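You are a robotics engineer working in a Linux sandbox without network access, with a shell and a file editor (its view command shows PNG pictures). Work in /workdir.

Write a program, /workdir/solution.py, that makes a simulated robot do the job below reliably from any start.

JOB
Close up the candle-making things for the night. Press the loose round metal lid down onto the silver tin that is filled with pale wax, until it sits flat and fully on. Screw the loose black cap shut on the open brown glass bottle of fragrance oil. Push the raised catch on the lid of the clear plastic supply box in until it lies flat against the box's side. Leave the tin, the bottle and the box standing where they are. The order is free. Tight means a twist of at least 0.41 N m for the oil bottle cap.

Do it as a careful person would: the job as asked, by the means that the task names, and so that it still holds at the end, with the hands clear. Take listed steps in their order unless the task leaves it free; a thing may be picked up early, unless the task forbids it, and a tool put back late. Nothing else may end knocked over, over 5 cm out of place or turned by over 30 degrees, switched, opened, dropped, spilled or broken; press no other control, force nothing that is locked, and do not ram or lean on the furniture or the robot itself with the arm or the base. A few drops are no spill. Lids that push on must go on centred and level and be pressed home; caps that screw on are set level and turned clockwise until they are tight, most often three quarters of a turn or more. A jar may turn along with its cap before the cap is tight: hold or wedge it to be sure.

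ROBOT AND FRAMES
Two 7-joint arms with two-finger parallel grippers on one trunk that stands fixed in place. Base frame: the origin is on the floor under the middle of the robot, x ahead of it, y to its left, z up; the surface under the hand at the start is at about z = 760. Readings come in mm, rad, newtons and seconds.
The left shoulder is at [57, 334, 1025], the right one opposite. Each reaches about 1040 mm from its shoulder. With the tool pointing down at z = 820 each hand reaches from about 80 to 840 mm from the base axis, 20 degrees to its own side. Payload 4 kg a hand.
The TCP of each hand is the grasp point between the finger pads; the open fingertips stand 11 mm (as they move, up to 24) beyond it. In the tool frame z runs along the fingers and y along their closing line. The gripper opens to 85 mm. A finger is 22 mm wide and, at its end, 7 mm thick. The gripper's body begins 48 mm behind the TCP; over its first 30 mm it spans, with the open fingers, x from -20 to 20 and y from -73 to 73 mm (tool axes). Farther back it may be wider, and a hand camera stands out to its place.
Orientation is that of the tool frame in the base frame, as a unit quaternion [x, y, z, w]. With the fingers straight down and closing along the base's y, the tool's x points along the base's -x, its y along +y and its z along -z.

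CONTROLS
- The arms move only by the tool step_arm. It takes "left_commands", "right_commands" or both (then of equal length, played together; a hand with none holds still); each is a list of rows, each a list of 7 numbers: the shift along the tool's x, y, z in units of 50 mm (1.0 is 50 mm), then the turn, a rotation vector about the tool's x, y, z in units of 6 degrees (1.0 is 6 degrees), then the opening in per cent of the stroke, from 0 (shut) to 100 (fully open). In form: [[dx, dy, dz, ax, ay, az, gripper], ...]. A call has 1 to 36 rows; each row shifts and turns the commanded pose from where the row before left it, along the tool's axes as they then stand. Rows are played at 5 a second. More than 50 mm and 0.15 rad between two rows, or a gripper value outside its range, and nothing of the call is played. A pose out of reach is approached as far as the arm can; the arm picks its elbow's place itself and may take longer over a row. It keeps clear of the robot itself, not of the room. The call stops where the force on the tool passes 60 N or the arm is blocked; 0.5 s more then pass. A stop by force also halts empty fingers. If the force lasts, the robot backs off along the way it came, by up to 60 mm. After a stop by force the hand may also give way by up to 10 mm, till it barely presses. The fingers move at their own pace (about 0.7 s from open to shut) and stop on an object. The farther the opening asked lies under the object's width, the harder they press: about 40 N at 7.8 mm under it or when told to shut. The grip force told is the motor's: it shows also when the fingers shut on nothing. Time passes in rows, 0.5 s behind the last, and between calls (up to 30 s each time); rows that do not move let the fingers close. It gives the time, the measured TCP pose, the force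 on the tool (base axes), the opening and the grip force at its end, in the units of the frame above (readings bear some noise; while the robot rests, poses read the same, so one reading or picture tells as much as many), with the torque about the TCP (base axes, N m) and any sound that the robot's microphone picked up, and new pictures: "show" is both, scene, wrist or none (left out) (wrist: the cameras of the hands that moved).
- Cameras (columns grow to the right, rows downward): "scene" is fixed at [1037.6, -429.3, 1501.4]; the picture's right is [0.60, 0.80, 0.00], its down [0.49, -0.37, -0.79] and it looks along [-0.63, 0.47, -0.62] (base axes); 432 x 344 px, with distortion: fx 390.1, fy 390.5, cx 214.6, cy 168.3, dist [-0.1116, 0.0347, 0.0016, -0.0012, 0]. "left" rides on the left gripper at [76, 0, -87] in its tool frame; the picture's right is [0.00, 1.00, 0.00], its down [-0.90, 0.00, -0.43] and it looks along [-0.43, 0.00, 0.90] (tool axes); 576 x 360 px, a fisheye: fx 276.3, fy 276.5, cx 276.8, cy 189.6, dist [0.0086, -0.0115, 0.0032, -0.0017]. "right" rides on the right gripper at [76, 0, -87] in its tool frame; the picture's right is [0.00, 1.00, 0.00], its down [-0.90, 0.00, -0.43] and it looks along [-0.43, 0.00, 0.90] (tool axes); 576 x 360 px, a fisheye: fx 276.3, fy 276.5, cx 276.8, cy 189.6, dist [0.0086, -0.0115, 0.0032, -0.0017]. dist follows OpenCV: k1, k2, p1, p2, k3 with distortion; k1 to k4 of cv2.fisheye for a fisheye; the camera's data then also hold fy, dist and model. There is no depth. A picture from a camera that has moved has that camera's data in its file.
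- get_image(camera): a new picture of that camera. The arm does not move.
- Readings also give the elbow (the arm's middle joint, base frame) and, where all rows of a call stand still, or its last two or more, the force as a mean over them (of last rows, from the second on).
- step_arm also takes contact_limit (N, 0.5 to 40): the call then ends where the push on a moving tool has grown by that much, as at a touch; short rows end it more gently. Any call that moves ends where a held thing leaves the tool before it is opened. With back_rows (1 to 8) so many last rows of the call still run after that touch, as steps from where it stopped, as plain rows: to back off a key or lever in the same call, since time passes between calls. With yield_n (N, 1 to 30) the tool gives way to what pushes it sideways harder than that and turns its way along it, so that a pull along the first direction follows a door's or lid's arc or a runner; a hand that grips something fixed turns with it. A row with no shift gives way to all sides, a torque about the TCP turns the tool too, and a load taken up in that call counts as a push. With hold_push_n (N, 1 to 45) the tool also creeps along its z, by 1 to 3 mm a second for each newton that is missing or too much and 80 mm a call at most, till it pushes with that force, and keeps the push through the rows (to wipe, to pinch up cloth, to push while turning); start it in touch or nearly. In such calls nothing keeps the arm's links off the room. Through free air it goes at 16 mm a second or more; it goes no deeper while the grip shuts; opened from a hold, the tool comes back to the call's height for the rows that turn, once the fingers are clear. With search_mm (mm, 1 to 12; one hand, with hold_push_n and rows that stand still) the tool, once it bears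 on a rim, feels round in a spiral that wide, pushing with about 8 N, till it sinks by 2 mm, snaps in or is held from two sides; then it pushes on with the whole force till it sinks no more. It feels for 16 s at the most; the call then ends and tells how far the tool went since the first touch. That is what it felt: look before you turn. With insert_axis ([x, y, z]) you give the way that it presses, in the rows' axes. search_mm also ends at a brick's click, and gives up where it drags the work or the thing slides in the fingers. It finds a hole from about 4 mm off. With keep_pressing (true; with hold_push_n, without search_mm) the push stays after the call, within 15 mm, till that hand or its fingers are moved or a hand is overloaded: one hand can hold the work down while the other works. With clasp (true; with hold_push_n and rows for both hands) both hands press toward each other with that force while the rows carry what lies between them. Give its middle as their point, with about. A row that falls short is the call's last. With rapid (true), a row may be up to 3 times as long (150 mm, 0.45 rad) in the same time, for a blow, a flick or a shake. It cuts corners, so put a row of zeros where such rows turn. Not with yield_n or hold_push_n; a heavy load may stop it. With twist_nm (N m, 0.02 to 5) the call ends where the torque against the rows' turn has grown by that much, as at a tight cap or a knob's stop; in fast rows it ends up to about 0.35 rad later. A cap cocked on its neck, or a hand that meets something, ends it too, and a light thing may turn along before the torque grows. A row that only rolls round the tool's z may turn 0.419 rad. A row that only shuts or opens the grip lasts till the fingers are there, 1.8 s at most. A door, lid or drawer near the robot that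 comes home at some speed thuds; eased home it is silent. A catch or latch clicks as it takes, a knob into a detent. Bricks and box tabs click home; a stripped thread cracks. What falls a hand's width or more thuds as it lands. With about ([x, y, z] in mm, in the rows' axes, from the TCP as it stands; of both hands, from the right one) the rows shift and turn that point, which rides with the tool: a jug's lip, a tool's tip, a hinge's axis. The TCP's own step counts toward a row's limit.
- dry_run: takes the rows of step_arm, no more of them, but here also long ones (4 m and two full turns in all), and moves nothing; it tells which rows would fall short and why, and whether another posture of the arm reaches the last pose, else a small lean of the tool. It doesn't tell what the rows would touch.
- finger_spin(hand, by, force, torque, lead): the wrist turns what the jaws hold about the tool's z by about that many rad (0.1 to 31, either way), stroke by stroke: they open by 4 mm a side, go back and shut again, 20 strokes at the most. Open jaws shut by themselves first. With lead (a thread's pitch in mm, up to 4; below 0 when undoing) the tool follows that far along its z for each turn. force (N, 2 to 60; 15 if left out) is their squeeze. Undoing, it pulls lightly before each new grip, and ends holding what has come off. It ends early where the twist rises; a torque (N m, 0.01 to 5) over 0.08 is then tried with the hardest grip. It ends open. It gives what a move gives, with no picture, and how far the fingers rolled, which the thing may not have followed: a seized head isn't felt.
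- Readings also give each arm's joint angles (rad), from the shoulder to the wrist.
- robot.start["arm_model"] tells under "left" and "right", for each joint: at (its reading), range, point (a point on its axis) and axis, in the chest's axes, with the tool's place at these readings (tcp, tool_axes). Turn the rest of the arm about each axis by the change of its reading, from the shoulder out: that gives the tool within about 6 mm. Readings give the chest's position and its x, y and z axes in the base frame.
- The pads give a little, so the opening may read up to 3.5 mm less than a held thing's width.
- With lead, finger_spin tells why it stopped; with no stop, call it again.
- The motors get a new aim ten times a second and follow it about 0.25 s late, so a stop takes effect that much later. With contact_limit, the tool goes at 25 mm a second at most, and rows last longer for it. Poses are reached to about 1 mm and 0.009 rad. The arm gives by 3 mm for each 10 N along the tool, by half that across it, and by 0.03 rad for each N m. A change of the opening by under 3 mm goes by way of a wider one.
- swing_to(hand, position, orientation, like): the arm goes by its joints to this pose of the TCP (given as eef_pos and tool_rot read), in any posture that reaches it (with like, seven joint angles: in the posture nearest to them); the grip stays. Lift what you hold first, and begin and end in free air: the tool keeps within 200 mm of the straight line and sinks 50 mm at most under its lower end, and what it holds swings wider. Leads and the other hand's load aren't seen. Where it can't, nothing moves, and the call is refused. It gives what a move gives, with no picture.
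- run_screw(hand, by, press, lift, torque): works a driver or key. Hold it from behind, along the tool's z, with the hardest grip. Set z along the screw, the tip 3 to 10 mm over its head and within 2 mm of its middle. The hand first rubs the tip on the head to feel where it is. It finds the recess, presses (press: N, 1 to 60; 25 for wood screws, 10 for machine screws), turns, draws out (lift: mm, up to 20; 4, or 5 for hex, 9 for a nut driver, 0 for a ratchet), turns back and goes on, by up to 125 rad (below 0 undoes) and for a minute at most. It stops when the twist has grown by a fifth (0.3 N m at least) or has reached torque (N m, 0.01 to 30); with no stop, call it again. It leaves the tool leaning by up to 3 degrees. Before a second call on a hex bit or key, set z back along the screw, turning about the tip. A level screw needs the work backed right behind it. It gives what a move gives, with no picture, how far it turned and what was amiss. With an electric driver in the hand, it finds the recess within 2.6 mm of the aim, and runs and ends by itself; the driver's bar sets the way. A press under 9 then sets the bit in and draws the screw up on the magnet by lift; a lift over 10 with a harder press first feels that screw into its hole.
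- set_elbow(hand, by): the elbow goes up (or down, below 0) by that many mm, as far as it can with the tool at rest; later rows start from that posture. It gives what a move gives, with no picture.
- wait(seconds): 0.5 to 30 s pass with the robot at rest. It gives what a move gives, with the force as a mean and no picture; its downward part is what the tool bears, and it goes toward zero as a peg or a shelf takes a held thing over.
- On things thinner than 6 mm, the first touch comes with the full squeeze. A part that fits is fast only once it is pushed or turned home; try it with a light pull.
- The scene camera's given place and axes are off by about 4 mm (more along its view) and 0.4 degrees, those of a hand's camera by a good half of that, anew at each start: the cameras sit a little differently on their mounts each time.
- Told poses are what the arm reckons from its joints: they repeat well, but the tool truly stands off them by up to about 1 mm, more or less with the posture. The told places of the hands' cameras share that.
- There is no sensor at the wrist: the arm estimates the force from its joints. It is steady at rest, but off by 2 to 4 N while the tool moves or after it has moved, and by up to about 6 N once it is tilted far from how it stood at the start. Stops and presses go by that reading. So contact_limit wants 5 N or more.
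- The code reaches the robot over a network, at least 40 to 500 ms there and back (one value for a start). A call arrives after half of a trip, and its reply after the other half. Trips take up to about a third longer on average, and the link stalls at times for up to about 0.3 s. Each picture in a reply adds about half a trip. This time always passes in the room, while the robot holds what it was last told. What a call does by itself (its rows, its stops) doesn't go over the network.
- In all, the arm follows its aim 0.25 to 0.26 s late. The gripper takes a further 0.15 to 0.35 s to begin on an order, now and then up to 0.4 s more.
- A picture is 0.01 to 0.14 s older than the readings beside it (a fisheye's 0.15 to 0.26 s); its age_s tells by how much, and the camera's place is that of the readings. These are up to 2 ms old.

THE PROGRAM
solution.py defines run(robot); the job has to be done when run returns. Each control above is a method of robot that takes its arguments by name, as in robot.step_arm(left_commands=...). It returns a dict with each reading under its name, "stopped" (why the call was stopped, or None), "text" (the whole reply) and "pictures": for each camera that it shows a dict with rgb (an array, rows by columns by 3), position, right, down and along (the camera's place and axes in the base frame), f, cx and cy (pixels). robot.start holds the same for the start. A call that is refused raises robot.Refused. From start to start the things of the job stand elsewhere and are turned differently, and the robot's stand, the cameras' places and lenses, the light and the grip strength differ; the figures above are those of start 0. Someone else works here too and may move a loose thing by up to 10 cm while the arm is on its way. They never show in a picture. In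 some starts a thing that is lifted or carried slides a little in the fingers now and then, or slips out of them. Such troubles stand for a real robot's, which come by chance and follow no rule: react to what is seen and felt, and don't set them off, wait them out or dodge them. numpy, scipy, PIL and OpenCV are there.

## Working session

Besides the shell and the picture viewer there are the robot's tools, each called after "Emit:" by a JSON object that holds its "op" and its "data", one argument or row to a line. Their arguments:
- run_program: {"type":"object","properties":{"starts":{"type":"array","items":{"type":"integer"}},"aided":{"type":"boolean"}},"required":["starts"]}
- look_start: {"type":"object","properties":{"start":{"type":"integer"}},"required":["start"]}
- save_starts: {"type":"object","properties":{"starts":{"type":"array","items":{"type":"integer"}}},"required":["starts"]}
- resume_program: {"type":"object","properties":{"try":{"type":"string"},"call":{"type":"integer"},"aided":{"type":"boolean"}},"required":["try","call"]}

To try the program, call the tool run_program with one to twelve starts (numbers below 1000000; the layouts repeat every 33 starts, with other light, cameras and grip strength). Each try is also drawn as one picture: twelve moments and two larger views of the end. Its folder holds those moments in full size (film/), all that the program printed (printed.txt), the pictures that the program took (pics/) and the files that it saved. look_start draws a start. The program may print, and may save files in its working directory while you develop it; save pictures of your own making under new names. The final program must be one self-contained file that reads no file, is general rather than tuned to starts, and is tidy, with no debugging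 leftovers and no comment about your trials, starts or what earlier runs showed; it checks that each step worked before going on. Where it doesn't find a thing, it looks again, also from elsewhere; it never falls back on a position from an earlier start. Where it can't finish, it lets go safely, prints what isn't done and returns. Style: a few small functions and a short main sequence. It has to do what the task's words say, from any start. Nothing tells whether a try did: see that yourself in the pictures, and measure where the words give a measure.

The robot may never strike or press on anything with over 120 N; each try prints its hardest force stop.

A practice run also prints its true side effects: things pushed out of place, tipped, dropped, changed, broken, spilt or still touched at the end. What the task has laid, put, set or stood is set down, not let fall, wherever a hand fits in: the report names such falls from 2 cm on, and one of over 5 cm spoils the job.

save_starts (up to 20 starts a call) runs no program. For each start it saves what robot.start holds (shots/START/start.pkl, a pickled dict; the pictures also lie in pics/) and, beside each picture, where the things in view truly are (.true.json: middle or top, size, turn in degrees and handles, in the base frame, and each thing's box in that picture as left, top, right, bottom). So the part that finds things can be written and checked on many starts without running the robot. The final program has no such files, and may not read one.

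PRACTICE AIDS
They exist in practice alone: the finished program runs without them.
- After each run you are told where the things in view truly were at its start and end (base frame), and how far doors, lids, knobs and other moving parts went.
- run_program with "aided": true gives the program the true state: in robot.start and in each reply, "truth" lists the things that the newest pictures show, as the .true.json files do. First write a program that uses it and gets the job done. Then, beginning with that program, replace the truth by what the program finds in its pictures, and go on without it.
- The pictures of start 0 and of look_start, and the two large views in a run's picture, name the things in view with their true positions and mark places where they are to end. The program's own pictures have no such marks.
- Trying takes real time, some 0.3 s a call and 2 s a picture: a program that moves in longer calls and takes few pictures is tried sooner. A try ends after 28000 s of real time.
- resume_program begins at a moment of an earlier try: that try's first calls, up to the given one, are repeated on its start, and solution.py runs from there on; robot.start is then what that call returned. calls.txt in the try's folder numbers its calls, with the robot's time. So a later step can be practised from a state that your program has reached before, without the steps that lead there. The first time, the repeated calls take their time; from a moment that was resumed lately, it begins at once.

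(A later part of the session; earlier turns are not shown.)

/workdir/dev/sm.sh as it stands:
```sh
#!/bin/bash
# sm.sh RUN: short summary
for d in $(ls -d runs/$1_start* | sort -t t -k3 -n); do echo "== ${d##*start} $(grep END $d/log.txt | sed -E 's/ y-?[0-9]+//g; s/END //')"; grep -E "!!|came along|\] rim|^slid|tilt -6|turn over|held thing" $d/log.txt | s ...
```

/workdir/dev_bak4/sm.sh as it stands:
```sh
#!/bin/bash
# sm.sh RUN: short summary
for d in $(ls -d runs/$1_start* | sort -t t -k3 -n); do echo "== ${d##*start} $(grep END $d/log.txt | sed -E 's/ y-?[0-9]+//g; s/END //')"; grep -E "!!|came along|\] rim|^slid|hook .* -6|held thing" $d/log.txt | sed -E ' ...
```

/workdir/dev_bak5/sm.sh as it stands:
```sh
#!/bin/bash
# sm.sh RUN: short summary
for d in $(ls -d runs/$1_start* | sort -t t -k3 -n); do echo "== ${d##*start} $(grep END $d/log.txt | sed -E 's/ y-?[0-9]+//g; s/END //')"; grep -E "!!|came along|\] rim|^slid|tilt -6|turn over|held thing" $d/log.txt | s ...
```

Emit:
{"op": "run_program", "data": {
  "starts": [132,133,134,135,136,137,138,139,140,141,142,143],
  "aided": true
}}

```text
start 132: the program ran to its end; ended at 604 s after 352 calls; force stops 0; side effects: none; picture: runs/048_start132/film.png
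truly, at the start (base frame, mm): lavender tin candle middle [673.0, 145.0, 782.0], turned 113.0 degrees; fragrance oil bottle middle [741.0, -8.0, 800.0], turned 19.0 degrees; supply box catch middle [598.0, -220.0, 813.0], turned to 80.0 degrees (shut 0.0, open 80.0); dye bottle middle [638.0, -272.0, 805.0], turned -176.0 degrees; dye bottle cap middle [639.0, -289.0, 805.0], turned -176.0 degrees; supply box lid middle [669.0, -220.0, 829.0], turned to -0.0 degrees (shut 0.0, open 115.0); dye bottle cap middle [637.0, -217.0, 805.0], turned -178.0 degrees; dye bottle middle [637.0, -200.0, 805.0], turned -178.0 degrees; long tealight wick middle [672.0, -260.0, 810.0], turned -90.0 degrees; dye bottle middle [629.0, -277.0, 774.0], turned 3.0 degrees; dye bottle cap middle [630.0, -294.0, 774.0], turned 3.0 degrees; long tealight wick middle [638.0, -148.0, 810.0], turned -90.0 degrees; dye bottle middle [627.0, -216.0, 774.0], turned -178.0 degrees; lift-out tray middle [670.0, -220.0, 804.0], turned -90.0 degrees; dye bottle cap middle [682.0, -198.0, 805.0], turned 12.0 degrees; dye bottle middle [679.0, -181.0, 805.0], turned 12.0 degrees
truly, at the end (base frame, mm): lavender tin candle middle [739.0, 205.0, 782.0], turned 114.0 degrees; fragrance oil bottle middle [741.0, -7.0, 800.0], turned 20.0 degrees; supply box catch middle [608.0, -222.0, 804.0], turned to -0.0 degrees (shut 0.0, open 80.0); dye bottle cap middle [643.0, -290.0, 805.0], turned -175.0 degrees; dye bottle middle [642.0, -273.0, 805.0], turned -175.0 degrees; dye bottle cap middle [641.0, -218.0, 805.0], turned -177.0 degrees; supply box lid middle [673.0, -221.0, 829.0], turned to -0.0 degrees (shut 0.0, open 115.0); dye bottle cap middle [635.0, -295.0, 774.0], turned 4.0 degrees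; dye bottle middle [634.0, -278.0, 774.0], turned 4.0 degrees; dye bottle middle [640.0, -201.0, 805.0], turned -177.0 degrees; long tealight wick middle [676.0, -261.0, 810.0], turned -89.0 degrees; dye bottle cap middle [631.0, -234.0, 774.0], turned -177.0 degrees; dye bottle cap middle [662.0, -299.0, 774.0], turned 3.0 degrees; dye bottle middle [630.0, -217.0, 774.0], turned -177.0 degrees; dye bottle middle [661.0, -281.0, 774.0], turned 3.0 degrees; lift-out tray middle [674.0, -221.0, 804.0], turned -89.0 degrees
truly, parts that move: supply box catch turns from 0 (shut) to 80 (open) degrees: 80 at the start, -0 to 80 on the way, -0 at the end; supply box lid turns from 0 (shut) to 115 (open) degrees: -0 at the start, -0 to -0 on the way, -0 at the end
Trouble with screwing the cap on the bottle: the left hand was stopped: stopped in row 6 (left hand): the held thing left the tool; the commanded pose is now the measured one

start 133: the program ran to its end; ended at 474 s after 302 calls; force stops 0; side effects: none; picture: runs/048_start133/film.png
truly, at the start (base frame, mm): lavender tin candle middle [782.0, 227.0, 782.0], turned -119.0 degrees; fragrance oil bottle middle [737.0, 42.0, 800.0], turned -115.0 degrees; supply box catch middle [698.0, -220.0, 813.0], turned to 80.0 degrees (shut 0.0, open 80.0); dye bottle middle [737.0, -200.0, 805.0], turned -178.0 degrees; dye bottle cap middle [737.0, -217.0, 805.0], turned -178.0 degrees; long tealight wick middle [738.0, -148.0, 810.0], turned -90.0 degrees; dye bottle middle [738.0, -272.0, 805.0], turned -176.0 degrees; supply box lid middle [769.0, -220.0, 829.0], turned to -0.0 degrees (shut 0.0, open 115.0)
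truly, at the end (base frame, mm): lavender tin candle middle [792.0, 225.0, 782.0], turned -120.0 degrees; fragrance oil bottle middle [735.0, 41.0, 800.0], turned -131.0 degrees; supply box catch middle [708.0, -221.0, 804.0], turned to -0.0 degrees (shut 0.0, open 80.0); dye bottle cap middle [744.0, -289.0, 805.0], turned -175.0 degrees; dye bottle middle [742.0, -272.0, 805.0], turned -175.0 degrees; dye bottle cap middle [741.0, -218.0, 805.0], turned -177.0 degrees; dye bottle cap middle [735.0, -295.0, 774.0], turned 4.0 degrees; dye bottle middle [734.0, -278.0, 774.0], turned 4.0 degrees; dye bottle middle [740.0, -200.0, 805.0], turned -177.0 degrees; supply box lid middle [773.0, -220.0, 829.0], turned to -0.0 degrees (shut 0.0, open 115.0); dye bottle cap middle [732.0, -234.0, 774.0], turned -177.0 degrees; dye bottle middle [731.0, -217.0, 774.0], turned -177.0 degrees; long tealight wick middle [777.0, -260.0, 810.0], turned -89.0 degrees; dye bottle cap middle [762.0, -298.0, 774.0], turned 3.0 degrees; long tealight wick middle [741.0, -149.0, 810.0], turned -89.0 degrees; lift-out tray middle [774.0, -220.0, 804.0], turned -89.0 degrees
truly, parts that move: supply box catch turns from 0 (shut) to 80 (open) degrees: 80 at the start, -0 to 80 on the way, -0 at the end; supply box lid turns from 0 (shut) to 115 (open) degrees: -0 at the start, -0 to -0 on the way, -0 at the end

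start 134: the program ran to its end; ended at 428 s after 295 calls; force stops 0; side effects: none; picture: runs/048_start134/film.png
truly, at the start (base frame, mm): lavender tin candle middle [748.0, 189.0, 782.0], turned 39.0 degrees; fragrance oil bottle middle [710.0, 97.0, 800.0], turned -102.0 degrees; supply box catch middle [648.0, -220.0, 813.0], turned to 80.0 degrees (shut 0.0, open 80.0); dye bottle cap middle [687.0, -217.0, 805.0], turned -178.0 degrees; dye bottle middle [687.0, -200.0, 805.0], turned -178.0 degrees; dye bottle middle [688.0, -272.0, 805.0], turned -176.0 degrees; dye bottle cap middle [689.0, -289.0, 805.0], turned -176.0 degrees; supply box lid middle [719.0, -220.0, 829.0], turned to -0.0 degrees (shut 0.0, open 115.0); long tealight wick middle [688.0, -148.0, 810.0], turned -90.0 degrees; dye bottle cap middle [677.0, -233.0, 774.0], turned -178.0 degrees; dye bottle middle [677.0, -216.0, 774.0], turned -178.0 degrees; dye bottle middle [679.0, -277.0, 774.0], turned 3.0 degrees; dye bottle cap middle [680.0, -294.0, 774.0], turned 3.0 degrees; dye bottle cap middle [684.0, -172.0, 774.0], turned 172.0 degrees; long tealight wick middle [722.0, -260.0, 810.0], turned -90.0 degrees; lift-out tray middle [720.0, -220.0, 804.0], turned -90.0 degrees
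truly, at the end (base frame, mm): lavender tin candle middle [759.0, 182.0, 782.0], turned 38.0 degrees; fragrance oil bottle middle [709.0, 96.0, 800.0], turned -101.0 degrees; supply box catch middle [658.0, -222.0, 804.0], turned to -0.0 degrees (shut 0.0, open 80.0); dye bottle cap middle [694.0, -290.0, 805.0], turned -175.0 degrees; dye bottle middle [693.0, -273.0, 805.0], turned -175.0 degrees; dye bottle cap middle [692.0, -218.0, 805.0], turned -177.0 degrees; dye bottle cap middle [685.0, -295.0, 774.0], turned 4.0 degrees; dye bottle middle [684.0, -278.0, 774.0], turned 4.0 degrees; supply box lid middle [723.0, -221.0, 829.0], turned to -0.0 degrees (shut 0.0, open 115.0); dye bottle middle [691.0, -201.0, 805.0], turned -177.0 degrees; dye bottle cap middle [682.0, -234.0, 774.0], turned -177.0 degrees; long tealight wick middle [726.0, -261.0, 810.0], turned -89.0 degrees; dye bottle middle [681.0, -217.0, 774.0], turned -177.0 degrees; dye bottle cap middle [713.0, -299.0, 774.0], turned 3.0 degrees; dye bottle middle [712.0, -282.0, 774.0], turned 3.0 degrees; lift-out tray middle [724.0, -221.0, 804.0], turned -89.0 degrees
truly, parts that move: supply box catch turns from 0 (shut) to 80 (open) degrees: 80 at the start, -0 to 80 on the way, -0 at the end; supply box lid turns from 0 (shut) to 115 (open) degrees: -0 at the start, -0 to -0 on the way, -0 at the end

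start 135: the program ran to its end; ended at 485 s after 315 calls; force stops 0; side effects: none; picture: runs/048_start135/film.png
truly, at the start (base frame, mm): lavender tin candle middle [712.0, 35.0, 782.0], turned 123.0 degrees; fragrance oil bottle middle [588.0, -75.0, 800.0], turned -108.0 degrees; supply box catch middle [598.0, -220.0, 813.0], turned to 80.0 degrees (shut 0.0, open 80.0); tin lid middle [580.0, 200.0, 766.0], turned -90.0 degrees; dye bottle middle [638.0, -272.0, 805.0], turned -176.0 degrees; dye bottle cap middle [639.0, -289.0, 805.0], turned -176.0 degrees; supply box lid middle [669.0, -220.0, 829.0], turned to -0.0 degrees (shut 0.0, open 115.0); dye bottle cap middle [637.0, -217.0, 805.0], turned -178.0 degrees; dye bottle middle [637.0, -200.0, 805.0], turned -178.0 degrees; dye bottle middle [629.0, -277.0, 774.0], turned 3.0 degrees; long tealight wick middle [672.0, -260.0, 810.0], turned -90.0 degrees; dye bottle cap middle [630.0, -294.0, 774.0], turned 3.0 degrees; long tealight wick middle [638.0, -148.0, 810.0], turned -90.0 degrees; dye bottle middle [627.0, -216.0, 774.0], turned -178.0 degrees; lift-out tray middle [670.0, -220.0, 804.0], turned -90.0 degrees; dye bottle cap middle [682.0, -198.0, 805.0], turned 12.0 degrees
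truly, at the end (base frame, mm): lavender tin candle middle [722.0, 30.0, 782.0], turned 123.0 degrees; fragrance oil bottle middle [587.0, -74.0, 800.0], turned -122.0 degrees; supply box catch middle [608.0, -222.0, 804.0], turned to -0.0 degrees (shut 0.0, open 80.0); dye bottle cap middle [644.0, -290.0, 805.0], turned -175.0 degrees; dye bottle middle [643.0, -272.0, 805.0], turned -175.0 degrees; dye bottle cap middle [642.0, -218.0, 805.0], turned -177.0 degrees; supply box lid middle [673.0, -221.0, 829.0], turned to -0.0 degrees (shut 0.0, open 115.0); dye bottle cap middle [635.0, -295.0, 774.0], turned 4.0 degrees; dye bottle middle [634.0, -278.0, 774.0], turned 4.0 degrees; dye bottle middle [641.0, -201.0, 805.0], turned -177.0 degrees; long tealight wick middle [677.0, -260.0, 810.0], turned -89.0 degrees; dye bottle cap middle [632.0, -234.0, 774.0], turned -177.0 degrees; dye bottle cap middle [663.0, -298.0, 774.0], turned 3.0 degrees; dye bottle middle [631.0, -217.0, 774.0], turned -177.0 degrees; dye bottle middle [662.0, -281.0, 774.0], turned 3.0 degrees; lift-out tray middle [674.0, -221.0, 804.0], turned -89.0 degrees
truly, parts that move: supply box catch turns from 0 (shut) to 80 (open) degrees: 80 at the start, -0 to 80 on the way, -0 at the end; supply box lid turns from 0 (shut) to 115 (open) degrees: -0 at the start, -0 to -0 on the way, -0 at the end

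start 136: the program ran to its end; ended at 488 s after 302 calls; force stops 0; side effects: none; picture: runs/048_start136/film.png
truly, at the start (base frame, mm): lavender tin candle middle [738.0, 269.0, 782.0], turned -99.0 degrees; fragrance oil bottle middle [744.0, -38.0, 800.0], turned 177.0 degrees; supply box catch middle [648.0, -220.0, 813.0], turned to 80.0 degrees (shut 0.0, open 80.0); dye bottle middle [687.0, -200.0, 805.0], turned -178.0 degrees; long tealight wick middle [688.0, -148.0, 810.0], turned -90.0 degrees; dye bottle cap middle [687.0, -217.0, 805.0], turned -178.0 degrees; supply box lid middle [719.0, -220.0, 829.0], turned to -0.0 degrees (shut 0.0, open 115.0); dye bottle middle [688.0, -272.0, 805.0], turned -176.0 degrees; dye bottle middle [677.0, -216.0, 774.0], turned -178.0 degrees; dye bottle cap middle [684.0, -172.0, 774.0], turned 172.0 degrees; dye bottle middle [729.0, -181.0, 805.0], turned 12.0 degrees; dye bottle middle [687.0, -155.0, 774.0], turned 172.0 degrees; dye bottle cap middle [689.0, -289.0, 805.0], turned -176.0 degrees; dye bottle cap middle [677.0, -233.0, 774.0], turned -178.0 degrees; dye bottle cap middle [732.0, -198.0, 805.0], turned 12.0 degrees; lift-out tray middle [720.0, -220.0, 804.0], turned -90.0 degrees
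truly, at the end (base frame, mm): lavender tin candle middle [744.0, 268.0, 782.0], turned -100.0 degrees; fragrance oil bottle middle [743.0, -38.0, 800.0], turned 166.0 degrees; supply box catch middle [657.0, -222.0, 804.0], turned to -0.0 degrees (shut 0.0, open 80.0); dye bottle cap middle [692.0, -290.0, 805.0], turned -175.0 degrees; dye bottle middle [691.0, -273.0, 805.0], turned -175.0 degrees; dye bottle cap middle [690.0, -218.0, 805.0], turned -177.0 degrees; dye bottle cap middle [684.0, -295.0, 774.0], turned 4.0 degrees; dye bottle middle [682.0, -278.0, 774.0], turned 4.0 degrees; supply box lid middle [722.0, -221.0, 829.0], turned to -0.0 degrees (shut 0.0, open 115.0); dye bottle middle [689.0, -201.0, 805.0], turned -177.0 degrees; dye bottle cap middle [680.0, -234.0, 774.0], turned -177.0 degrees; long tealight wick middle [725.0, -261.0, 810.0], turned -89.0 degrees; dye bottle middle [679.0, -217.0, 774.0], turned -177.0 degrees; dye bottle cap middle [711.0, -299.0, 774.0], turned 3.0 degrees; lift-out tray middle [723.0, -221.0, 804.0], turned -89.0 degrees; tin lid middle [744.0, 268.0, 800.0], turned -70.0 degrees
truly, parts that move: supply box catch turns from 0 (shut) to 80 (open) degrees: 80 at the start, -0 to 80 on the way, -0 at the end; supply box lid turns from 0 (shut) to 115 (open) degrees: -0 at the start, -0 to -0 on the way, -0 at the end

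start 137: the program ran to its end; ended at 1004 s after 641 calls; force stops 0; side effects: none; picture: runs/048_start137/film.png
truly, at the start (base frame, mm): lavender tin candle middle [795.0, 51.0, 782.0], turned 179.0 degrees; fragrance oil bottle middle [603.0, -76.0, 800.0], turned 66.0 degrees; supply box catch middle [648.0, -220.0, 813.0], turned to 80.0 degrees (shut 0.0, open 80.0); oil bottle cap middle [630.0, 30.0, 766.0], turned -90.0 degrees; tin lid middle [630.0, 200.0, 766.0], turned -90.0 degrees; dye bottle middle [687.0, -199.0, 805.0], turned -178.0 degrees; dye bottle cap middle [687.0, -217.0, 805.0], turned -178.0 degrees; long tealight wick middle [688.0, -148.0, 810.0], turned -90.0 degrees; supply box lid middle [719.0, -220.0, 829.0], turned to -0.0 degrees (shut 0.0, open 115.0); dye bottle middle [688.0, -271.0, 805.0], turned -176.0 degrees; dye bottle cap middle [689.0, -289.0, 805.0], turned -176.0 degrees; dye bottle middle [677.0, -215.0, 774.0], turned -178.0 degrees; dye bottle cap middle [684.0, -172.0, 774.0], turned 172.0 degrees; dye bottle middle [687.0, -155.0, 774.0], turned 172.0 degrees; dye bottle middle [679.0, -276.0, 774.0], turned 3.0 degrees; dye bottle middle [729.0, -181.0, 805.0], turned 12.0 degrees
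truly, at the end (base frame, mm): lavender tin candle middle [809.0, 53.0, 782.0], turned -179.0 degrees; fragrance oil bottle middle [604.0, -75.0, 800.0], turned 49.0 degrees; supply box catch middle [657.0, -222.0, 804.0], turned to -0.0 degrees (shut 0.0, open 80.0); dye bottle cap middle [694.0, -289.0, 805.0], turned -175.0 degrees; dye bottle middle [692.0, -272.0, 805.0], turned -175.0 degrees; dye bottle cap middle [690.0, -217.0, 805.0], turned -176.0 degrees; dye bottle cap middle [685.0, -294.0, 774.0], turned 5.0 degrees; dye bottle middle [684.0, -277.0, 774.0], turned 5.0 degrees; supply box lid middle [723.0, -220.0, 829.0], turned to -0.0 degrees (shut 0.0, open 115.0); dye bottle middle [689.0, -200.0, 805.0], turned -176.0 degrees; oil bottle cap middle [604.0, -75.0, 837.0], turned -111.0 degrees; dye bottle cap middle [681.0, -234.0, 774.0], turned -176.0 degrees; long tealight wick middle [726.0, -260.0, 810.0], turned -88.0 degrees; dye bottle middle [680.0, -216.0, 774.0], turned -176.0 degrees; dye bottle cap middle [712.0, -298.0, 774.0], turned 4.0 degrees; dye bottle middle [711.0, -281.0, 774.0], turned 4.0 degrees
truly, parts that move: supply box catch turns from 0 (shut) to 80 (open) degrees: 80 at the start, -0 to 80 on the way, -0 at the end; supply box lid turns from 0 (shut) to 115 (open) degrees: -0 at the start, -0 to -0 on the way, -0 at the end
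Trouble with pressing the lid on the tin: the tin lid has slipped in the fingers
Trouble with pressing the lid on the tin: the tin is not where it seemed to be
Trouble with pressing the lid on the tin: the tin lid has slipped in the fingers
Trouble with pressing the lid on the tin: the left hand was stopped: stopped in row 13 (left hand): the held thing left the tool; the commanded pose is now the measured one

start 138: the program ran to its end; ended at 566 s after 298 calls; force stops 0; side effects: none; picture: runs/048_start138/film.png
truly, at the start (base frame, mm): lavender tin candle middle [715.0, 51.0, 782.0], turned 103.0 degrees; fragrance oil bottle middle [635.0, -55.0, 800.0], turned -162.0 degrees; supply box catch middle [598.0, -270.0, 813.0], turned to 80.0 degrees (shut 0.0, open 80.0); dye bottle middle [637.0, -250.0, 805.0], turned -178.0 degrees; dye bottle cap middle [637.0, -267.0, 805.0], turned -178.0 degrees; tin lid middle [580.0, 150.0, 766.0], turned -90.0 degrees; supply box lid middle [669.0, -270.0, 829.0], turned to -0.0 degrees (shut 0.0, open 115.0); dye bottle middle [638.0, -322.0, 805.0], turned -176.0 degrees; long tealight wick middle [638.0, -198.0, 810.0], turned -90.0 degrees; dye bottle cap middle [639.0, -339.0, 805.0], turned -176.0 degrees; dye bottle middle [627.0, -266.0, 774.0], turned -178.0 degrees; dye bottle cap middle [627.0, -283.0, 774.0], turned -178.0 degrees; dye bottle cap middle [634.0, -222.0, 774.0], turned 172.0 degrees; dye bottle middle [679.0, -231.0, 805.0], turned 12.0 degrees; dye bottle cap middle [682.0, -248.0, 805.0], turned 12.0 degrees; lift-out tray middle [670.0, -270.0, 804.0], turned -90.0 degrees
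truly, at the end (base frame, mm): lavender tin candle middle [726.0, 47.0, 782.0], turned 104.0 degrees; fragrance oil bottle middle [633.0, -56.0, 800.0], turned -161.0 degrees; supply box catch middle [608.0, -272.0, 804.0], turned to -0.0 degrees (shut 0.0, open 80.0); dye bottle middle [643.0, -322.0, 805.0], turned -175.0 degrees; dye bottle cap middle [645.0, -339.0, 805.0], turned -175.0 degrees; dye bottle cap middle [642.0, -268.0, 805.0], turned -177.0 degrees; supply box lid middle [674.0, -270.0, 829.0], turned to -0.0 degrees (shut 0.0, open 115.0); dye bottle middle [641.0, -250.0, 805.0], turned -177.0 degrees; dye bottle middle [635.0, -328.0, 774.0], turned 4.0 degrees; dye bottle cap middle [632.0, -284.0, 774.0], turned -177.0 degrees; dye bottle cap middle [636.0, -345.0, 774.0], turned 4.0 degrees; long tealight wick middle [677.0, -310.0, 810.0], turned -89.0 degrees; dye bottle middle [631.0, -267.0, 774.0], turned -177.0 degrees; long tealight wick middle [640.0, -199.0, 810.0], turned -88.0 degrees; lift-out tray middle [674.0, -270.0, 804.0], turned -89.0 degrees; dye bottle middle [663.0, -331.0, 774.0], turned 3.0 degrees
truly, parts that move: supply box catch turns from 0 (shut) to 80 (open) degrees: 80 at the start, -0 to 80 on the way, -0 at the end; supply box lid turns from 0 (shut) to 115 (open) degrees: -0 at the start, -0 to -0 on the way, -0 at the end

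start 139: the program ran to its end; ended at 507 s after 353 calls; force stops 0; side effects: none; picture: runs/048_start139/film.png
truly, at the start (base frame, mm): lavender tin candle middle [783.0, 149.0, 782.0], turned -172.0 degrees; fragrance oil bottle middle [782.0, 15.0, 800.0], turned -152.0 degrees; supply box catch middle [698.0, -220.0, 813.0], turned to 80.0 degrees (shut 0.0, open 80.0); tin lid middle [680.0, 200.0, 766.0], turned -90.0 degrees; oil bottle cap middle [680.0, 30.0, 766.0], turned -90.0 degrees; dye bottle middle [737.0, -200.0, 805.0], turned -178.0 degrees; long tealight wick middle [738.0, -148.0, 810.0], turned -90.0 degrees; dye bottle cap middle [737.0, -217.0, 805.0], turned -178.0 degrees; dye bottle middle [738.0, -272.0, 805.0], turned -176.0 degrees; supply box lid middle [769.0, -220.0, 829.0], turned to -0.0 degrees (shut 0.0, open 115.0); dye bottle middle [727.0, -216.0, 774.0], turned -178.0 degrees; dye bottle cap middle [734.0, -172.0, 774.0], turned 172.0 degrees; dye bottle cap middle [727.0, -233.0, 774.0], turned -178.0 degrees; dye bottle middle [737.0, -155.0, 774.0], turned 172.0 degrees; dye bottle cap middle [739.0, -289.0, 805.0], turned -176.0 degrees; dye bottle middle [729.0, -277.0, 774.0], turned 3.0 degrees
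truly, at the end (base frame, mm): lavender tin candle middle [791.0, 143.0, 782.0], turned -171.0 degrees; fragrance oil bottle middle [784.0, 16.0, 800.0], turned -154.0 degrees; supply box catch middle [707.0, -221.0, 804.0], turned to -0.0 degrees (shut 0.0, open 80.0); dye bottle cap middle [743.0, -289.0, 805.0], turned -175.0 degrees; dye bottle middle [741.0, -272.0, 805.0], turned -175.0 degrees; dye bottle cap middle [740.0, -218.0, 805.0], turned -177.0 degrees; dye bottle cap middle [734.0, -295.0, 774.0], turned 4.0 degrees; dye bottle middle [733.0, -278.0, 774.0], turned 4.0 degrees; dye bottle middle [740.0, -200.0, 805.0], turned -177.0 degrees; dye bottle cap middle [730.0, -234.0, 774.0], turned -177.0 degrees; supply box lid middle [773.0, -220.0, 829.0], turned to -0.0 degrees (shut 0.0, open 115.0); dye bottle middle [730.0, -217.0, 774.0], turned -177.0 degrees; long tealight wick middle [776.0, -260.0, 810.0], turned -89.0 degrees; dye bottle cap middle [761.0, -298.0, 774.0], turned 3.0 degrees; dye bottle middle [760.0, -281.0, 774.0], turned 3.0 degrees; long tealight wick middle [740.0, -149.0, 810.0], turned -89.0 degrees
truly, parts that move: supply box catch turns from 0 (shut) to 80 (open) degrees: 80 at the start, -0 to 80 on the way, -0 at the end; supply box lid turns from 0 (shut) to 115 (open) degrees: -0 at the start, -0 to -0 on the way, -0 at the end

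start 140: the program ran to its end; ended at 563 s after 385 calls; force stops 0; side effects: none; picture: runs/048_start140/film.png
truly, at the start (base frame, mm): lavender tin candle middle [727.0, 262.0, 782.0], turned 25.0 degrees; fragrance oil bottle middle [599.0, -60.0, 800.0], turned -80.0 degrees; supply box catch middle [648.0, -220.0, 813.0], turned to 80.0 degrees (shut 0.0, open 80.0); dye bottle cap middle [687.0, -217.0, 805.0], turned -178.0 degrees; tin lid middle [630.0, 200.0, 766.0], turned -90.0 degrees; dye bottle middle [687.0, -200.0, 805.0], turned -178.0 degrees; dye bottle middle [688.0, -272.0, 805.0], turned -176.0 degrees; dye bottle cap middle [689.0, -289.0, 805.0], turned -176.0 degrees; supply box lid middle [719.0, -220.0, 829.0], turned to -0.0 degrees (shut 0.0, open 115.0); long tealight wick middle [688.0, -148.0, 810.0], turned -90.0 degrees; dye bottle cap middle [677.0, -233.0, 774.0], turned -178.0 degrees; dye bottle middle [677.0, -216.0, 774.0], turned -178.0 degrees; dye bottle middle [679.0, -277.0, 774.0], turned 3.0 degrees; dye bottle cap middle [680.0, -294.0, 774.0], turned 3.0 degrees; dye bottle cap middle [684.0, -172.0, 774.0], turned 172.0 degrees; long tealight wick middle [722.0, -260.0, 810.0], turned -90.0 degrees
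truly, at the end (base frame, mm): lavender tin candle middle [774.0, 168.0, 782.0], turned 26.0 degrees; fragrance oil bottle middle [597.0, -60.0, 800.0], turned -93.0 degrees; supply box catch middle [656.0, -222.0, 804.0], turned to -0.0 degrees (shut 0.0, open 80.0); dye bottle cap middle [692.0, -290.0, 805.0], turned -176.0 degrees; dye bottle middle [691.0, -273.0, 805.0], turned -176.0 degrees; dye bottle cap middle [690.0, -218.0, 805.0], turned -178.0 degrees; dye bottle cap middle [683.0, -295.0, 774.0], turned 3.0 degrees; dye bottle middle [682.0, -278.0, 774.0], turned 3.0 degrees; supply box lid middle [722.0, -221.0, 829.0], turned to -0.0 degrees (shut 0.0, open 115.0); dye bottle middle [689.0, -201.0, 805.0], turned -178.0 degrees; dye bottle cap middle [680.0, -234.0, 774.0], turned -178.0 degrees; long tealight wick middle [725.0, -261.0, 810.0], turned -90.0 degrees; dye bottle middle [679.0, -217.0, 774.0], turned -178.0 degrees; oil bottle cap middle [597.0, -60.0, 837.0], turned -101.0 degrees; dye bottle cap middle [711.0, -299.0, 774.0], turned 2.0 degrees; dye bottle middle [710.0, -282.0, 774.0], turned 2.0 degrees
truly, parts that move: supply box catch turns from 0 (shut) to 80 (open) degrees: 80 at the start, -0 to 80 on the way, -0 at the end; supply box lid turns from 0 (shut) to 115 (open) degrees: -0 at the start, -0 to -0 on the way, -0 at the end

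start 141: the program ran to its end; ended at 472 s after 302 calls; force stops 0; side effects: none; picture: runs/048_start141/film.png
truly, at the start (base frame, mm): lavender tin candle middle [795.0, 134.0, 782.0], turned -63.0 degrees; fragrance oil bottle middle [731.0, -13.0, 800.0], turned -53.0 degrees; supply box catch middle [698.0, -170.0, 813.0], turned to 80.0 degrees (shut 0.0, open 80.0); tin lid middle [680.0, 250.0, 766.0], turned -90.0 degrees; oil bottle cap middle [680.0, 80.0, 766.0], turned -90.0 degrees; dye bottle middle [737.0, -150.0, 805.0], turned -178.0 degrees; dye bottle cap middle [737.0, -167.0, 805.0], turned -178.0 degrees; dye bottle middle [738.0, -222.0, 805.0], turned -176.0 degrees; dye bottle cap middle [739.0, -239.0, 805.0], turned -176.0 degrees; long tealight wick middle [738.0, -98.0, 810.0], turned -90.0 degrees; supply box lid middle [769.0, -170.0, 829.0], turned to -0.0 degrees (shut 0.0, open 115.0); dye bottle middle [727.0, -166.0, 774.0], turned -178.0 degrees; dye bottle cap middle [727.0, -183.0, 774.0], turned -178.0 degrees; dye bottle middle [729.0, -227.0, 774.0], turned 3.0 degrees; dye bottle cap middle [734.0, -122.0, 774.0], turned 172.0 degrees
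truly, at the end (base frame, mm): lavender tin candle middle [801.0, 132.0, 782.0], turned -62.0 degrees; fragrance oil bottle middle [729.0, -14.0, 800.0], turned -52.0 degrees; supply box catch middle [708.0, -171.0, 804.0], turned to -0.0 degrees (shut 0.0, open 80.0); dye bottle cap middle [744.0, -239.0, 805.0], turned -175.0 degrees; dye bottle middle [743.0, -222.0, 805.0], turned -175.0 degrees; dye bottle cap middle [735.0, -245.0, 774.0], turned 4.0 degrees; dye bottle middle [734.0, -227.0, 774.0], turned 4.0 degrees; dye bottle cap middle [741.0, -167.0, 805.0], turned -177.0 degrees; dye bottle cap middle [732.0, -184.0, 774.0], turned -177.0 degrees; supply box lid middle [773.0, -170.0, 829.0], turned to -0.0 degrees (shut 0.0, open 115.0); dye bottle middle [740.0, -150.0, 805.0], turned -177.0 degrees; dye bottle cap middle [763.0, -248.0, 774.0], turned 3.0 degrees; long tealight wick middle [776.0, -210.0, 810.0], turned -89.0 degrees; dye bottle middle [762.0, -231.0, 774.0], turned 3.0 degrees; dye bottle middle [731.0, -166.0, 774.0], turned -177.0 degrees; lift-out tray middle [774.0, -170.0, 804.0], turned -89.0 degrees
truly, parts that move: supply box catch turns from 0 (shut) to 80 (open) degrees: 80 at the start, -0 to 80 on the way, -0 at the end; supply box lid turns from 0 (shut) to 115 (open) degrees: -0 at the start, -0 to -0 on the way, -0 at the end

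start 142: the program ran to its end; ended at 524 s after 349 calls; force stops 0; side effects: none; picture: runs/048_start142/film.png
truly, at the start (base frame, mm): lavender tin candle middle [828.0, 285.0, 782.0], turned -20.0 degrees; fragrance oil bottle middle [819.0, 156.0, 800.0], turned -49.0 degrees; supply box catch middle [698.0, -220.0, 813.0], turned to 80.0 degrees (shut 0.0, open 80.0); dye bottle cap middle [737.0, -217.0, 805.0], turned -178.0 degrees; dye bottle middle [737.0, -199.0, 805.0], turned -178.0 degrees; dye bottle middle [738.0, -271.0, 805.0], turned -176.0 degrees; dye bottle cap middle [739.0, -289.0, 805.0], turned -176.0 degrees; supply box lid middle [769.0, -220.0, 829.0], turned to -0.0 degrees (shut 0.0, open 115.0); long tealight wick middle [738.0, -148.0, 810.0], turned -90.0 degrees; dye bottle middle [727.0, -215.0, 774.0], turned -178.0 degrees; dye bottle cap middle [727.0, -233.0, 774.0], turned -178.0 degrees; dye bottle middle [729.0, -276.0, 774.0], turned 3.0 degrees; dye bottle cap middle [730.0, -294.0, 774.0], turned 3.0 degrees; dye bottle cap middle [734.0, -172.0, 774.0], turned 172.0 degrees; dye bottle middle [737.0, -155.0, 774.0], turned 172.0 degrees; lift-out tray middle [770.0, -220.0, 804.0], turned -90.0 degrees
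truly, at the end (base frame, mm): lavender tin candle middle [753.0, 293.0, 782.0], turned -22.0 degrees; fragrance oil bottle middle [819.0, 155.0, 800.0], turned -58.0 degrees; supply box catch middle [707.0, -222.0, 804.0], turned to -0.0 degrees (shut 0.0, open 80.0); dye bottle cap middle [743.0, -290.0, 805.0], turned -175.0 degrees; dye bottle middle [742.0, -272.0, 805.0], turned -175.0 degrees; tin lid middle [753.0, 293.0, 800.0], turned -82.0 degrees; dye bottle cap middle [741.0, -218.0, 805.0], turned -177.0 degrees; dye bottle cap middle [734.0, -295.0, 774.0], turned 4.0 degrees; dye bottle middle [733.0, -278.0, 774.0], turned 4.0 degrees; dye bottle middle [740.0, -201.0, 805.0], turned -177.0 degrees; supply box lid middle [773.0, -221.0, 829.0], turned to -0.0 degrees (shut 0.0, open 115.0); dye bottle cap middle [731.0, -234.0, 774.0], turned -177.0 degrees; dye bottle middle [730.0, -217.0, 774.0], turned -177.0 degrees; long tealight wick middle [776.0, -261.0, 810.0], turned -89.0 degrees; dye bottle cap middle [762.0, -298.0, 774.0], turned 3.0 degrees; dye bottle middle [761.0, -281.0, 774.0], turned 3.0 degrees
truly, parts that move: supply box catch turns from 0 (shut) to 80 (open) degrees: 80 at the start, -0 to 80 on the way, -0 at the end; supply box lid turns from 0 (shut) to 115 (open) degrees: -0 at the start, -0 to -0 on the way, -0 at the end

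start 143: the program ran to its end; ended at 1246 s after 658 calls; force stops 0; side effects: none; picture: runs/048_start143/film.png
truly, at the start (base frame, mm): lavender tin candle middle [765.0, 158.0, 782.0], turned -174.0 degrees; fragrance oil bottle middle [718.0, -91.0, 800.0], turned 162.0 degrees; supply box catch middle [698.0, -270.0, 813.0], turned to 80.0 degrees (shut 0.0, open 80.0); dye bottle middle [737.0, -250.0, 805.0], turned -178.0 degrees; long tealight wick middle [738.0, -198.0, 810.0], turned -90.0 degrees; dye bottle cap middle [737.0, -267.0, 805.0], turned -178.0 degrees
truly, at the end (base frame, mm): lavender tin candle middle [762.0, 159.0, 782.0], turned -174.0 degrees; fragrance oil bottle middle [717.0, -92.0, 800.0], turned 163.0 degrees; supply box catch middle [707.0, -272.0, 804.0], turned to -0.0 degrees (shut 0.0, open 80.0); dye bottle middle [741.0, -323.0, 805.0], turned -175.0 degrees; dye bottle cap middle [743.0, -340.0, 805.0], turned -175.0 degrees; dye bottle cap middle [741.0, -268.0, 805.0], turned -177.0 degrees; dye bottle middle [740.0, -251.0, 805.0], turned -177.0 degrees; supply box lid middle [772.0, -271.0, 829.0], turned to -0.0 degrees (shut 0.0, open 115.0); dye bottle middle [733.0, -328.0, 774.0], turned 4.0 degrees; dye bottle cap middle [734.0, -345.0, 774.0], turned 4.0 degrees; dye bottle middle [730.0, -267.0, 774.0], turned -177.0 degrees; long tealight wick middle [740.0, -199.0, 810.0], turned -89.0 degrees; long tealight wick middle [776.0, -311.0, 810.0], turned -89.0 degrees; dye bottle cap middle [737.0, -224.0, 774.0], turned 173.0 degrees; lift-out tray middle [773.0, -271.0, 804.0], turned -89.0 degrees; oil bottle cap middle [717.0, -92.0, 837.0], turned -60.0 degrees
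truly, parts that move: supply box catch turns from 0 (shut) to 80 (open) degrees: 80 at the start, -0 to 80 on the way, -0 at the end; supply box lid turns from 0 (shut) to 115 (open) degrees: -0 at the start, -0 to -0 on the way, -0 at the end
Trouble with pressing the lid on the tin: the lid is not over the tin's rim
Trouble with pressing the lid on the tin: the lid is not over the tin's rim
Trouble with pressing the lid on the tin: the lid is not over the tin's rim
Trouble with pressing the lid on the tin: the lid is not over the tin's rim
Trouble with pressing the lid on the tin: the lid is not over the tin's rim
Trouble with pressing the lid on the tin: the lid is not over the tin's rim
Trouble with pressing the lid on the tin: the lid is not over the tin's rim
Trouble with pressing the lid on the tin: the lid is not over the tin's rim
Trouble with pressing the lid on the tin: the lid is not over the tin's rim
Trouble with pressing the lid on the tin: the lid is not over the tin's rim
Not done: pressing the lid on the tin
```

```bash
cd /workdir; bash dev/sm.sh 048
```

```text
== 132 lid [739, 205, 800] t0; candle [739, 205, 782] t0; cap [741, -7, 837] t0; bottle [741, -7, 800] t0; catch [610, -222, 812] a-0.0 t 603.9
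   >> [134] stopped in row 6 (left hand): the held thing left the tool; the commanded pose is now the measured one
!! Trouble with screwing the cap on the bottle: the left hand was stopped: stopped in row 6 (left hand): the held thing left the tool; the commanded p
== 133 lid [792, 225, 800] t0; candle [792, 225, 782] t0; cap [735, 41, 837] t0; bottle [735, 41, 800] t0; catch [710, -221, 812] a-0.0 t 474.0
== 134 lid [759, 182, 800] t0; candle [759, 182, 782] t0; cap [709, 96, 837] t0; bottle [709, 96, 800] t0; catch [660, -222, 812] a-0.0 t 428.3
== 135 lid [722, 30, 800] t0; candle [722, 30, 782] t0; cap [587, -74, 837] t0; bottle [587, -74, 800] t0; catch [610, -222, 812] a-0.0 t 484.9
== 136 lid [744, 268, 800] t0; candle [744, 268, 782] t0; cap [743, -38, 837] t0; bottle [743, -38, 800] t0; catch [659, -222, 812] a-0.0 t 488.1
== 137 lid [809, 53, 800] t0; candle [809, 53, 782] t0; cap [604, -75, 837] t0; bottle [604, -75, 800] t0; catch [659, -222, 812] a-0.0 t 1003.6
slid 8.409999999999968
!! Trouble with pressing the lid on the tin: the tin lid has slipped in the fingers
!! Trouble with pressing the lid on the tin: the tin is not where it seemed to be
slid 0.0
!! Trouble with pressing the lid on the tin: the tin lid has slipped in the fingers
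   >> [530] stopped in row 13 (left hand): the held thing left the tool; the commanded pose is now the measured one
!! Trouble with pressing the lid on the tin: the left hand was stopped: stopped in row 13 (left hand): the held thing left the tool; the commanded pos
== 138 lid [726, 47, 800] t0; candle [726, 47, 782] t0; cap [633, -56, 837] t0; bottle [633, -56, 800] t0; catch [611, -272, 812] a-0.0 t 565.5
== 139 lid [791, 143, 800] t0; candle [791, 143, 782] t0; cap [784, 16, 837] t0; bottle [784, 16, 800] t0; catch [710, -221, 812] a-0.0 t 506.6
== 140 lid [774, 168, 800] t0; candle [774, 168, 782] t0; cap [597, -60, 837] t0; bottle [597, -60, 800] t0; catch [659, -222, 812] a-0.0 t 563.1
[84] hook 1 tilt -6 rim -0.3 slid 3.4 sunk 5.4  lid [770, 170, 802] y-94 t0; candle [769, 170, 782] y26 t0
== 141 lid [801, 132, 800] t0; candle [801, 132, 782] t0; cap [729, -14, 837] t0; bottle [729, -14, 800] t0; catch [710, -171, 812] a-0.0 t 471.7
== 142 lid [753, 293, 800] t0; candle [753, 293, 782] t0; cap [819, 155, 837] t0; bottle [819, 155, 800] t0; catch [710, -221, 812] a-0.0 t 524.0
== 143 lid [770, 157, 807] t18; candle [762, 159, 782] t0; cap [717, -92, 837] t0; bottle [717, -92, 800] t0; catch [709, -272, 812] a-0.0 t 1244.8
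!! Trouble with pressing the lid on the tin: the lid is not over the tin's rim
!! Trouble with pressing the lid on the tin: the lid is not over the tin's rim
!! Trouble with pressing the lid on the tin: the lid is not over the tin's rim
!! Trouble with pressing the lid on the tin: the lid is not over the tin's rim
!! Trouble with pressing the lid on the tin: the lid is not over the tin's rim
!! Trouble with pressing the lid on the tin: the lid is not over the tin's rim
!! Trouble with pressing the lid on the tin: the lid is not over the tin's rim
!! Trouble with pressing the lid on the tin: the lid is not over the tin's rim
!! Trouble with pressing the lid on the tin: the lid is not over the tin's rim
!! Trouble with pressing the lid on the tin: the lid is not over the tin's rim
!! Not done: pressing the lid on the tin
```

```bash
cd /workdir; f() { sed -E 's/; (cap|bottle|catch) \[.*//' | cut -c1-190; }; head -34 runs/048_start143/log.txt | f; echo; grep -vE "stroke|idle" runs/048_start137/log.txt | f | awk '/tin lid by/{p=1} /bottle cap by|box held/{p=0} p' | head -90
```

```text
survey | tin 0.94/0.28 e2 | box 0.69/0.40 e2 | bottle 0.82/0.28 e4 | lid 0.65/0.24 e2 | cap 0.96/0.36 e2
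tin lid by left 26
   [16] fit tin 360 0.34 moved [ 1.  -1.1  0. ] err [-1.  -0.1  0. ]
survey | tin 0.97/0.27 e2 | box 0.72/0.40 e2 | bottle 0.82/0.28 e4 | lid 0.64/0.24 e1 | cap 0.96/0.37 e2
   [31] fit tin 360 0.37 moved [ 0.5 -0.9  0. ] err [-1.5  0.1  0. ]
   [34] fit tin 151 0.59 moved [1.6 0.6 0. ] err [0.1 0.7 0. ]
[45] facing tin [64.0, 62.8, 63.2] -14 -> -10.5  lid [680, 150, 766] y-90 t0; candle [765, 158, 782] y-174 t0
   facing: was 1.5 is 1.5
   [48] fit tin lid 360 0.48 moved [0.8 1.  0. ] err [-0.2  1.   0. ]
[62] facing tin lid [71.2, 69.3, 70.8] -16 -> -15.5  lid [680, 151, 766] y-91 t0; candle [765, 158, 782] y-174 t0
   facing: was -0.5 is -0.5
[64] gripped 68.9  
   [67] fit tin 360 0.40 moved [0.2 0.3 0. ] err [-1.2  0.5  0. ]
   [67] fit tin lid 282 0.55 moved [0.1 0.3 2.6] err [-1.1  0.8 -1.2]
   [70] fit tin 151 0.53 moved [-0.9 -0.8  0. ] err [-2.1 -0.3  0. ]
[76] hook 1 tilt 2 rim 6.3 slid 0.4 sunk 5.7  lid [769, 157, 811] y-86 t2; candle [765, 158, 782] y-174 t0
   [80] fit tin lid 360 0.48 moved [ 6.4 -0.8  0. ] err [-1.8  1.7 -6. ]
!! Trouble with pressing the lid on the tin: the lid is not over the tin's rim
survey | tin 0.58/0.25 e8 | box 0.73/0.41 e2 | bottle 0.82/0.28 e4 | lid 0.24/0.23 e357 | cap 0.96/0.35 e2
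bottle cap by right 20
   bar 24.1 25.2 [679. -20.] -68.0
   [106] fit bottle cap 360 0.85 moved [-0.4 -1.2  0. ] err [-1.4  0.8  0. ]
[112] gripped 29.6  
   [115] fit oil bottle 360 0.97 moved [ 2.  -1.8  0. ] err [-1.   0.7  0. ]
   [115] fit bottle cap 282 0.93 moved [-0.1  1.   0.6] err [-1.4  0.3 -1.9]
   [118] fit oil bottle 151 0.99 moved [-0.4 -0.5  0. ] err [-1.4  0.2  0. ]
[121] sunk 6.2 True  candle [764, 159, 782] y-174 t0
holder cost 23.6
hold by left -50 95 24 45
   [126] fit oil bottle 360 0.97 moved [-0.6 -1.2  0. ] err [-0.6  0.5  0. ]
   ahead [-1.36 -1.26]
idle [0.46 0.54 0.49 0.37 0.29 0.34]
[155] stroke w 29.6 f 37.6 z 0.3 F [-1. -1.  7.] [-0.05, -0.03, -0.06, -0.08, -0.1]  
[166] stroke w 29.2 f 38.1 z -0.5 F [-1. -1.  8.] [0.03, 0.05, -0.06, -0.09, 0.03]  

tin lid by left 38
   [16] fit tin 360 0.35 moved [ 0.5 -1.5  0. ] err [-0. -0.  0.]
survey | tin 0.87/0.40 e2 | box 0.83/0.44 e1 | bottle 0.82/0.26 e3 | lid 0.63/0.25 e1 | cap 0.98/0.48 e2
   [30] fit tin 360 0.34 moved [ 2.2 -0.9  0. ] err [0.2 0.6 0. ]
survey | tin 0.87/0.39 e2 | box 0.83/0.43 e1 | bottle 0.82/0.26 e3 | lid 0.63/0.22 e1 | cap 0.98/0.48 e0
   [44] fit tin 360 0.35 moved [ 2.2 -1.1  0. ] err [0.2 0.4 0. ]
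survey | tin 0.88/0.39 e2 | box 0.83/0.46 e1 | bottle 0.82/0.26 e3 | lid 0.62/0.23 e1 | cap 0.98/0.46 e2
   [58] fit tin 360 0.36 moved [ 2.1 -0.6  0. ] err [0.1 0.9 0. ]
   [61] fit tin 151 0.46 moved [-3.5 -0.4  0. ] err [-3.4  0.5  0. ]
[74] facing tin [64.0, 62.8, 63.2] -21 -> -17.5  lid [630, 200, 766] y-90 t0; candle [796, 52, 782] y179 t0
   facing: was 1.5 is 1.5
   [77] fit tin lid 360 0.51 moved [0.2 0.3 0. ] err [-0.3 -0.2  0. ]
[90] facing tin lid [70.8, 69.2, 71.2] -13 -> -14.1  lid [630, 200, 766] y-90 t0; candle [796, 52, 782] y179 t0
   facing: was -0.9 is -0.9
[92] gripped 68.8  
   [95] fit tin 360 0.33 moved [2.  0.5 0. ] err [1.1 0.3 0. ]
survey | tin 0.87/0.27 e2 | box 0.81/0.47 e1 | bottle 0.82/0.27 e3 | lid 0.21/0.20 e419 | cap 0.98/0.45 e2
   [109] fit tin 360 0.34 moved [ 1.8 -0.8  0. ] err [0.3 1.2 0. ]
survey | tin 0.86/0.24 e2 | box 0.82/0.44 e1 | bottle 0.82/0.27 e3 | lid 0.23/0.22 e414 | cap 0.98/0.48 e2
   [124] fit tin 360 0.37 moved [-0.1 -1.4  0. ] err [-0.1  0.6  0. ]
   [124] fit tin lid 282 0.51 moved [ 0.4  0.2 -5.4] err [-0.   0.1  0.1]
slid 8.409999999999968
!! Trouble with pressing the lid on the tin: the tin lid has slipped in the fingers
survey | tin 0.87/0.41 e4 | box 0.83/0.44 e1 | bottle 0.82/0.27 e3 | lid 0.64/0.22 e2 | cap 0.98/0.49 e0
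tin lid by left 38
   [354] fit tin 360 0.34 moved [ 1.5 -2.4  0. ] err [-0.  -0.4  0. ]
survey | tin 0.87/0.39 e2 | box 0.49/0.42 e17 | bottle 0.71/0.25 e3 | lid 0.61/0.23 e2 | cap 0.49/0.38 e474
   [369] fit tin 360 0.34 moved [ 1.4 -1.2  0. ] err [-0.1  0.8  0. ]
survey | tin 0.87/0.39 e2 | box 0.48/0.45 e50 | bottle 0.71/0.25 e3 | lid 0.63/0.24 e2 | cap 0.49/0.37 e474
   [383] fit tin 360 0.34 moved [ 1.9 -2.1  0. ] err [ 0.4 -0.1  0. ]
survey | tin 0.86/0.40 e2 | box 0.49/0.43 e17 | bottle 0.71/0.27 e3 | lid 0.63/0.23 e2 | cap 0.50/0.37 e474
   [397] fit tin 360 0.36 moved [ 1.1 -1.4  0. ] err [-0.4  0.6  0. ]
survey | tin 0.86/0.39 e2 | box 0.49/0.42 e17 | bottle 0.71/0.27 e3 | lid 0.64/0.22 e2 | cap 0.46/0.37 e475
!! Trouble with pressing the lid on the tin: the tin is not where it seemed to be
survey | tin 0.87/0.40 e2 | box 0.50/0.47 e3 | bottle 0.71/0.24 e3 | lid 0.63/0.24 e2 | cap 0.46/0.37 e475
tin lid by left 38
   [423] fit tin 360 0.37 moved [1.4 0.4 0. ] err [-0.1  0.9  0. ]
   [426] fit tin 151 0.44 moved [-2.8 -0.   0. ] err [-2.9  0.8  0. ]
[437] facing tin [64.0, 62.8, 62.8] -21 -> -15.9  lid [631, 200, 766] y-89 t0; candle [797, 53, 782] y179 t0
   facing: was -0.1 is -0.1
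   [440] fit tin lid 360 0.46 moved [1.  1.5 0. ] err [-0.5 -0.5  0. ]
[454] facing tin lid [70.8, 68.8, 70.8] -13 -> -13.4  lid [631, 200, 766] y-89 t0; candle [797, 53, 782] y179 t0
   facing: was -0.6 is -0.6
[456] gripped 68.8  
   [459] fit tin 360 0.37 moved [1.  0.8 0. ] err [-0.1  0.6  0. ]
slid 0.0
!! Trouble with pressing the lid on the tin: the tin lid has slipped in the fingers
survey | tin 0.84/0.40 e3 | box 0.49/0.40 e18 | bottle 0.71/0.25 e3 | lid 0.63/0.22 e2 | cap 0.48/0.38 e475
tin lid by left 38
   [481] fit tin 360 0.39 moved [2.5 0.  0. ] err [-0.  1.  0.]
   [484] fit tin 151 0.46 moved [-3.8  0.2  0. ] err [-3.8  1.2  0. ]
[496] facing tin [64.0, 63.2, 62.8] -21 -> -14.2  lid [631, 200, 766] y-88 t0; candle [797, 55, 782] y180 t0
   facing: was -0.8 is -0.8
   [499] fit tin lid 360 0.49 moved [ 2. -1.  0.] err [0.5 0.  0. ]
[512] facing tin lid [70.8, 68.8, 70.8] -13 -> -13.1  lid [632, 201, 766] y-88 t0; candle [797, 55, 782] y180 t0
   facing: was 0.1 is 0.1
[514] gripped 68.8  
   [517] fit tin 360 0.33 moved [-3.1  1.2  0. ] err [-3.1  0.2  0. ]
survey | tin 0.84/0.26 e3 | box 0.48/0.42 e18 | bottle 0.71/0.25 e3 | lid 0.23/0.21 e418 | cap 0.49/0.37 e475
   >> [530] heard: thud
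   >> [530] stopped in row 13 (left hand): the held thing left the tool; the commanded pose is now the measured one
!! Trouble with pressing the lid on the tin: the left hand was stopped: stopped in row 13 (left hand): the held thing left the tool; the commanded pose is now the measured one
survey | tin 0.87/0.28 e3 | box 0.49/0.45 e3 | bottle 0.71/0.26 e3 | lid 0.65/0.24 e2 | cap 0.48/0.35 e475
tin lid by left 38
   [551] fit tin 360 0.39 moved [ 2.1 -0.4  0. ] err [-0.4  0.1  0. ]
   [554] fit tin 151 0.54 moved [ 0.6 -0.2  0. ] err [ 0.3 -0.1  0. ]
[566] facing tin [64.0, 63.2, 62.8] -21 -> -14.1  lid [684, 154, 766] y-99 t0; candle [797, 56, 782] y-180 t0
   facing: was -0.9 is -0.9
   [569] fit tin lid 360 0.47 moved [2.6 1.  0. ] err [0.6 0.  0. ]
[583] facing tin lid [69.2, 70.8, 71.2] -16 -> -25.2  lid [685, 155, 766] y-99 t0; candle [797, 56, 782] y-180 t0
   facing: was 1.2 is 1.2
[585] gripped 68.8  
   [588] fit tin 360 0.30 moved [-1.9  0.8  0. ] err [-2.3 -0.1  0. ]
survey | tin 0.87/0.25 e3 | box 0.48/0.46 e17 | bottle 0.72/0.26 e3 | lid 0.22/0.20 e419 | cap 0.49/0.41 e475
   [603] fit tin 360 0.36 moved [ 2.2 -1.1  0. ] err [-0.3 -0.1  0. ]
   [603] fit tin lid 282 0.56 moved [ 0.2  0.  -3.9] err [-0.2 -0.3  0.3]
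   [606] fit tin 151 0.43 moved [-0.6  1.   0. ] err [-0.9  0.9  0. ]
[612] hook 1 tilt 2 rim 0.1 slid 6.9 sunk 7.1  lid [801, 56, 803] y-89 t2; candle [801, 56, 782] y-179 t0
   [616] fit tin lid 360 0.52 moved [3.8 0.2 0. ] err [-0.5  0.1  0. ]
[621] first touch 1.5  
   >> [622] heard: snap
[637] heights left 26 [0.3 0.2 0.2 0.1]  lid [809, 53, 800] y-89 t0; candle [809, 53, 782] y-179 t0
END lid [809, 53, 800] y-89 t0; candle [809, 53, 782] y-179 t0
```

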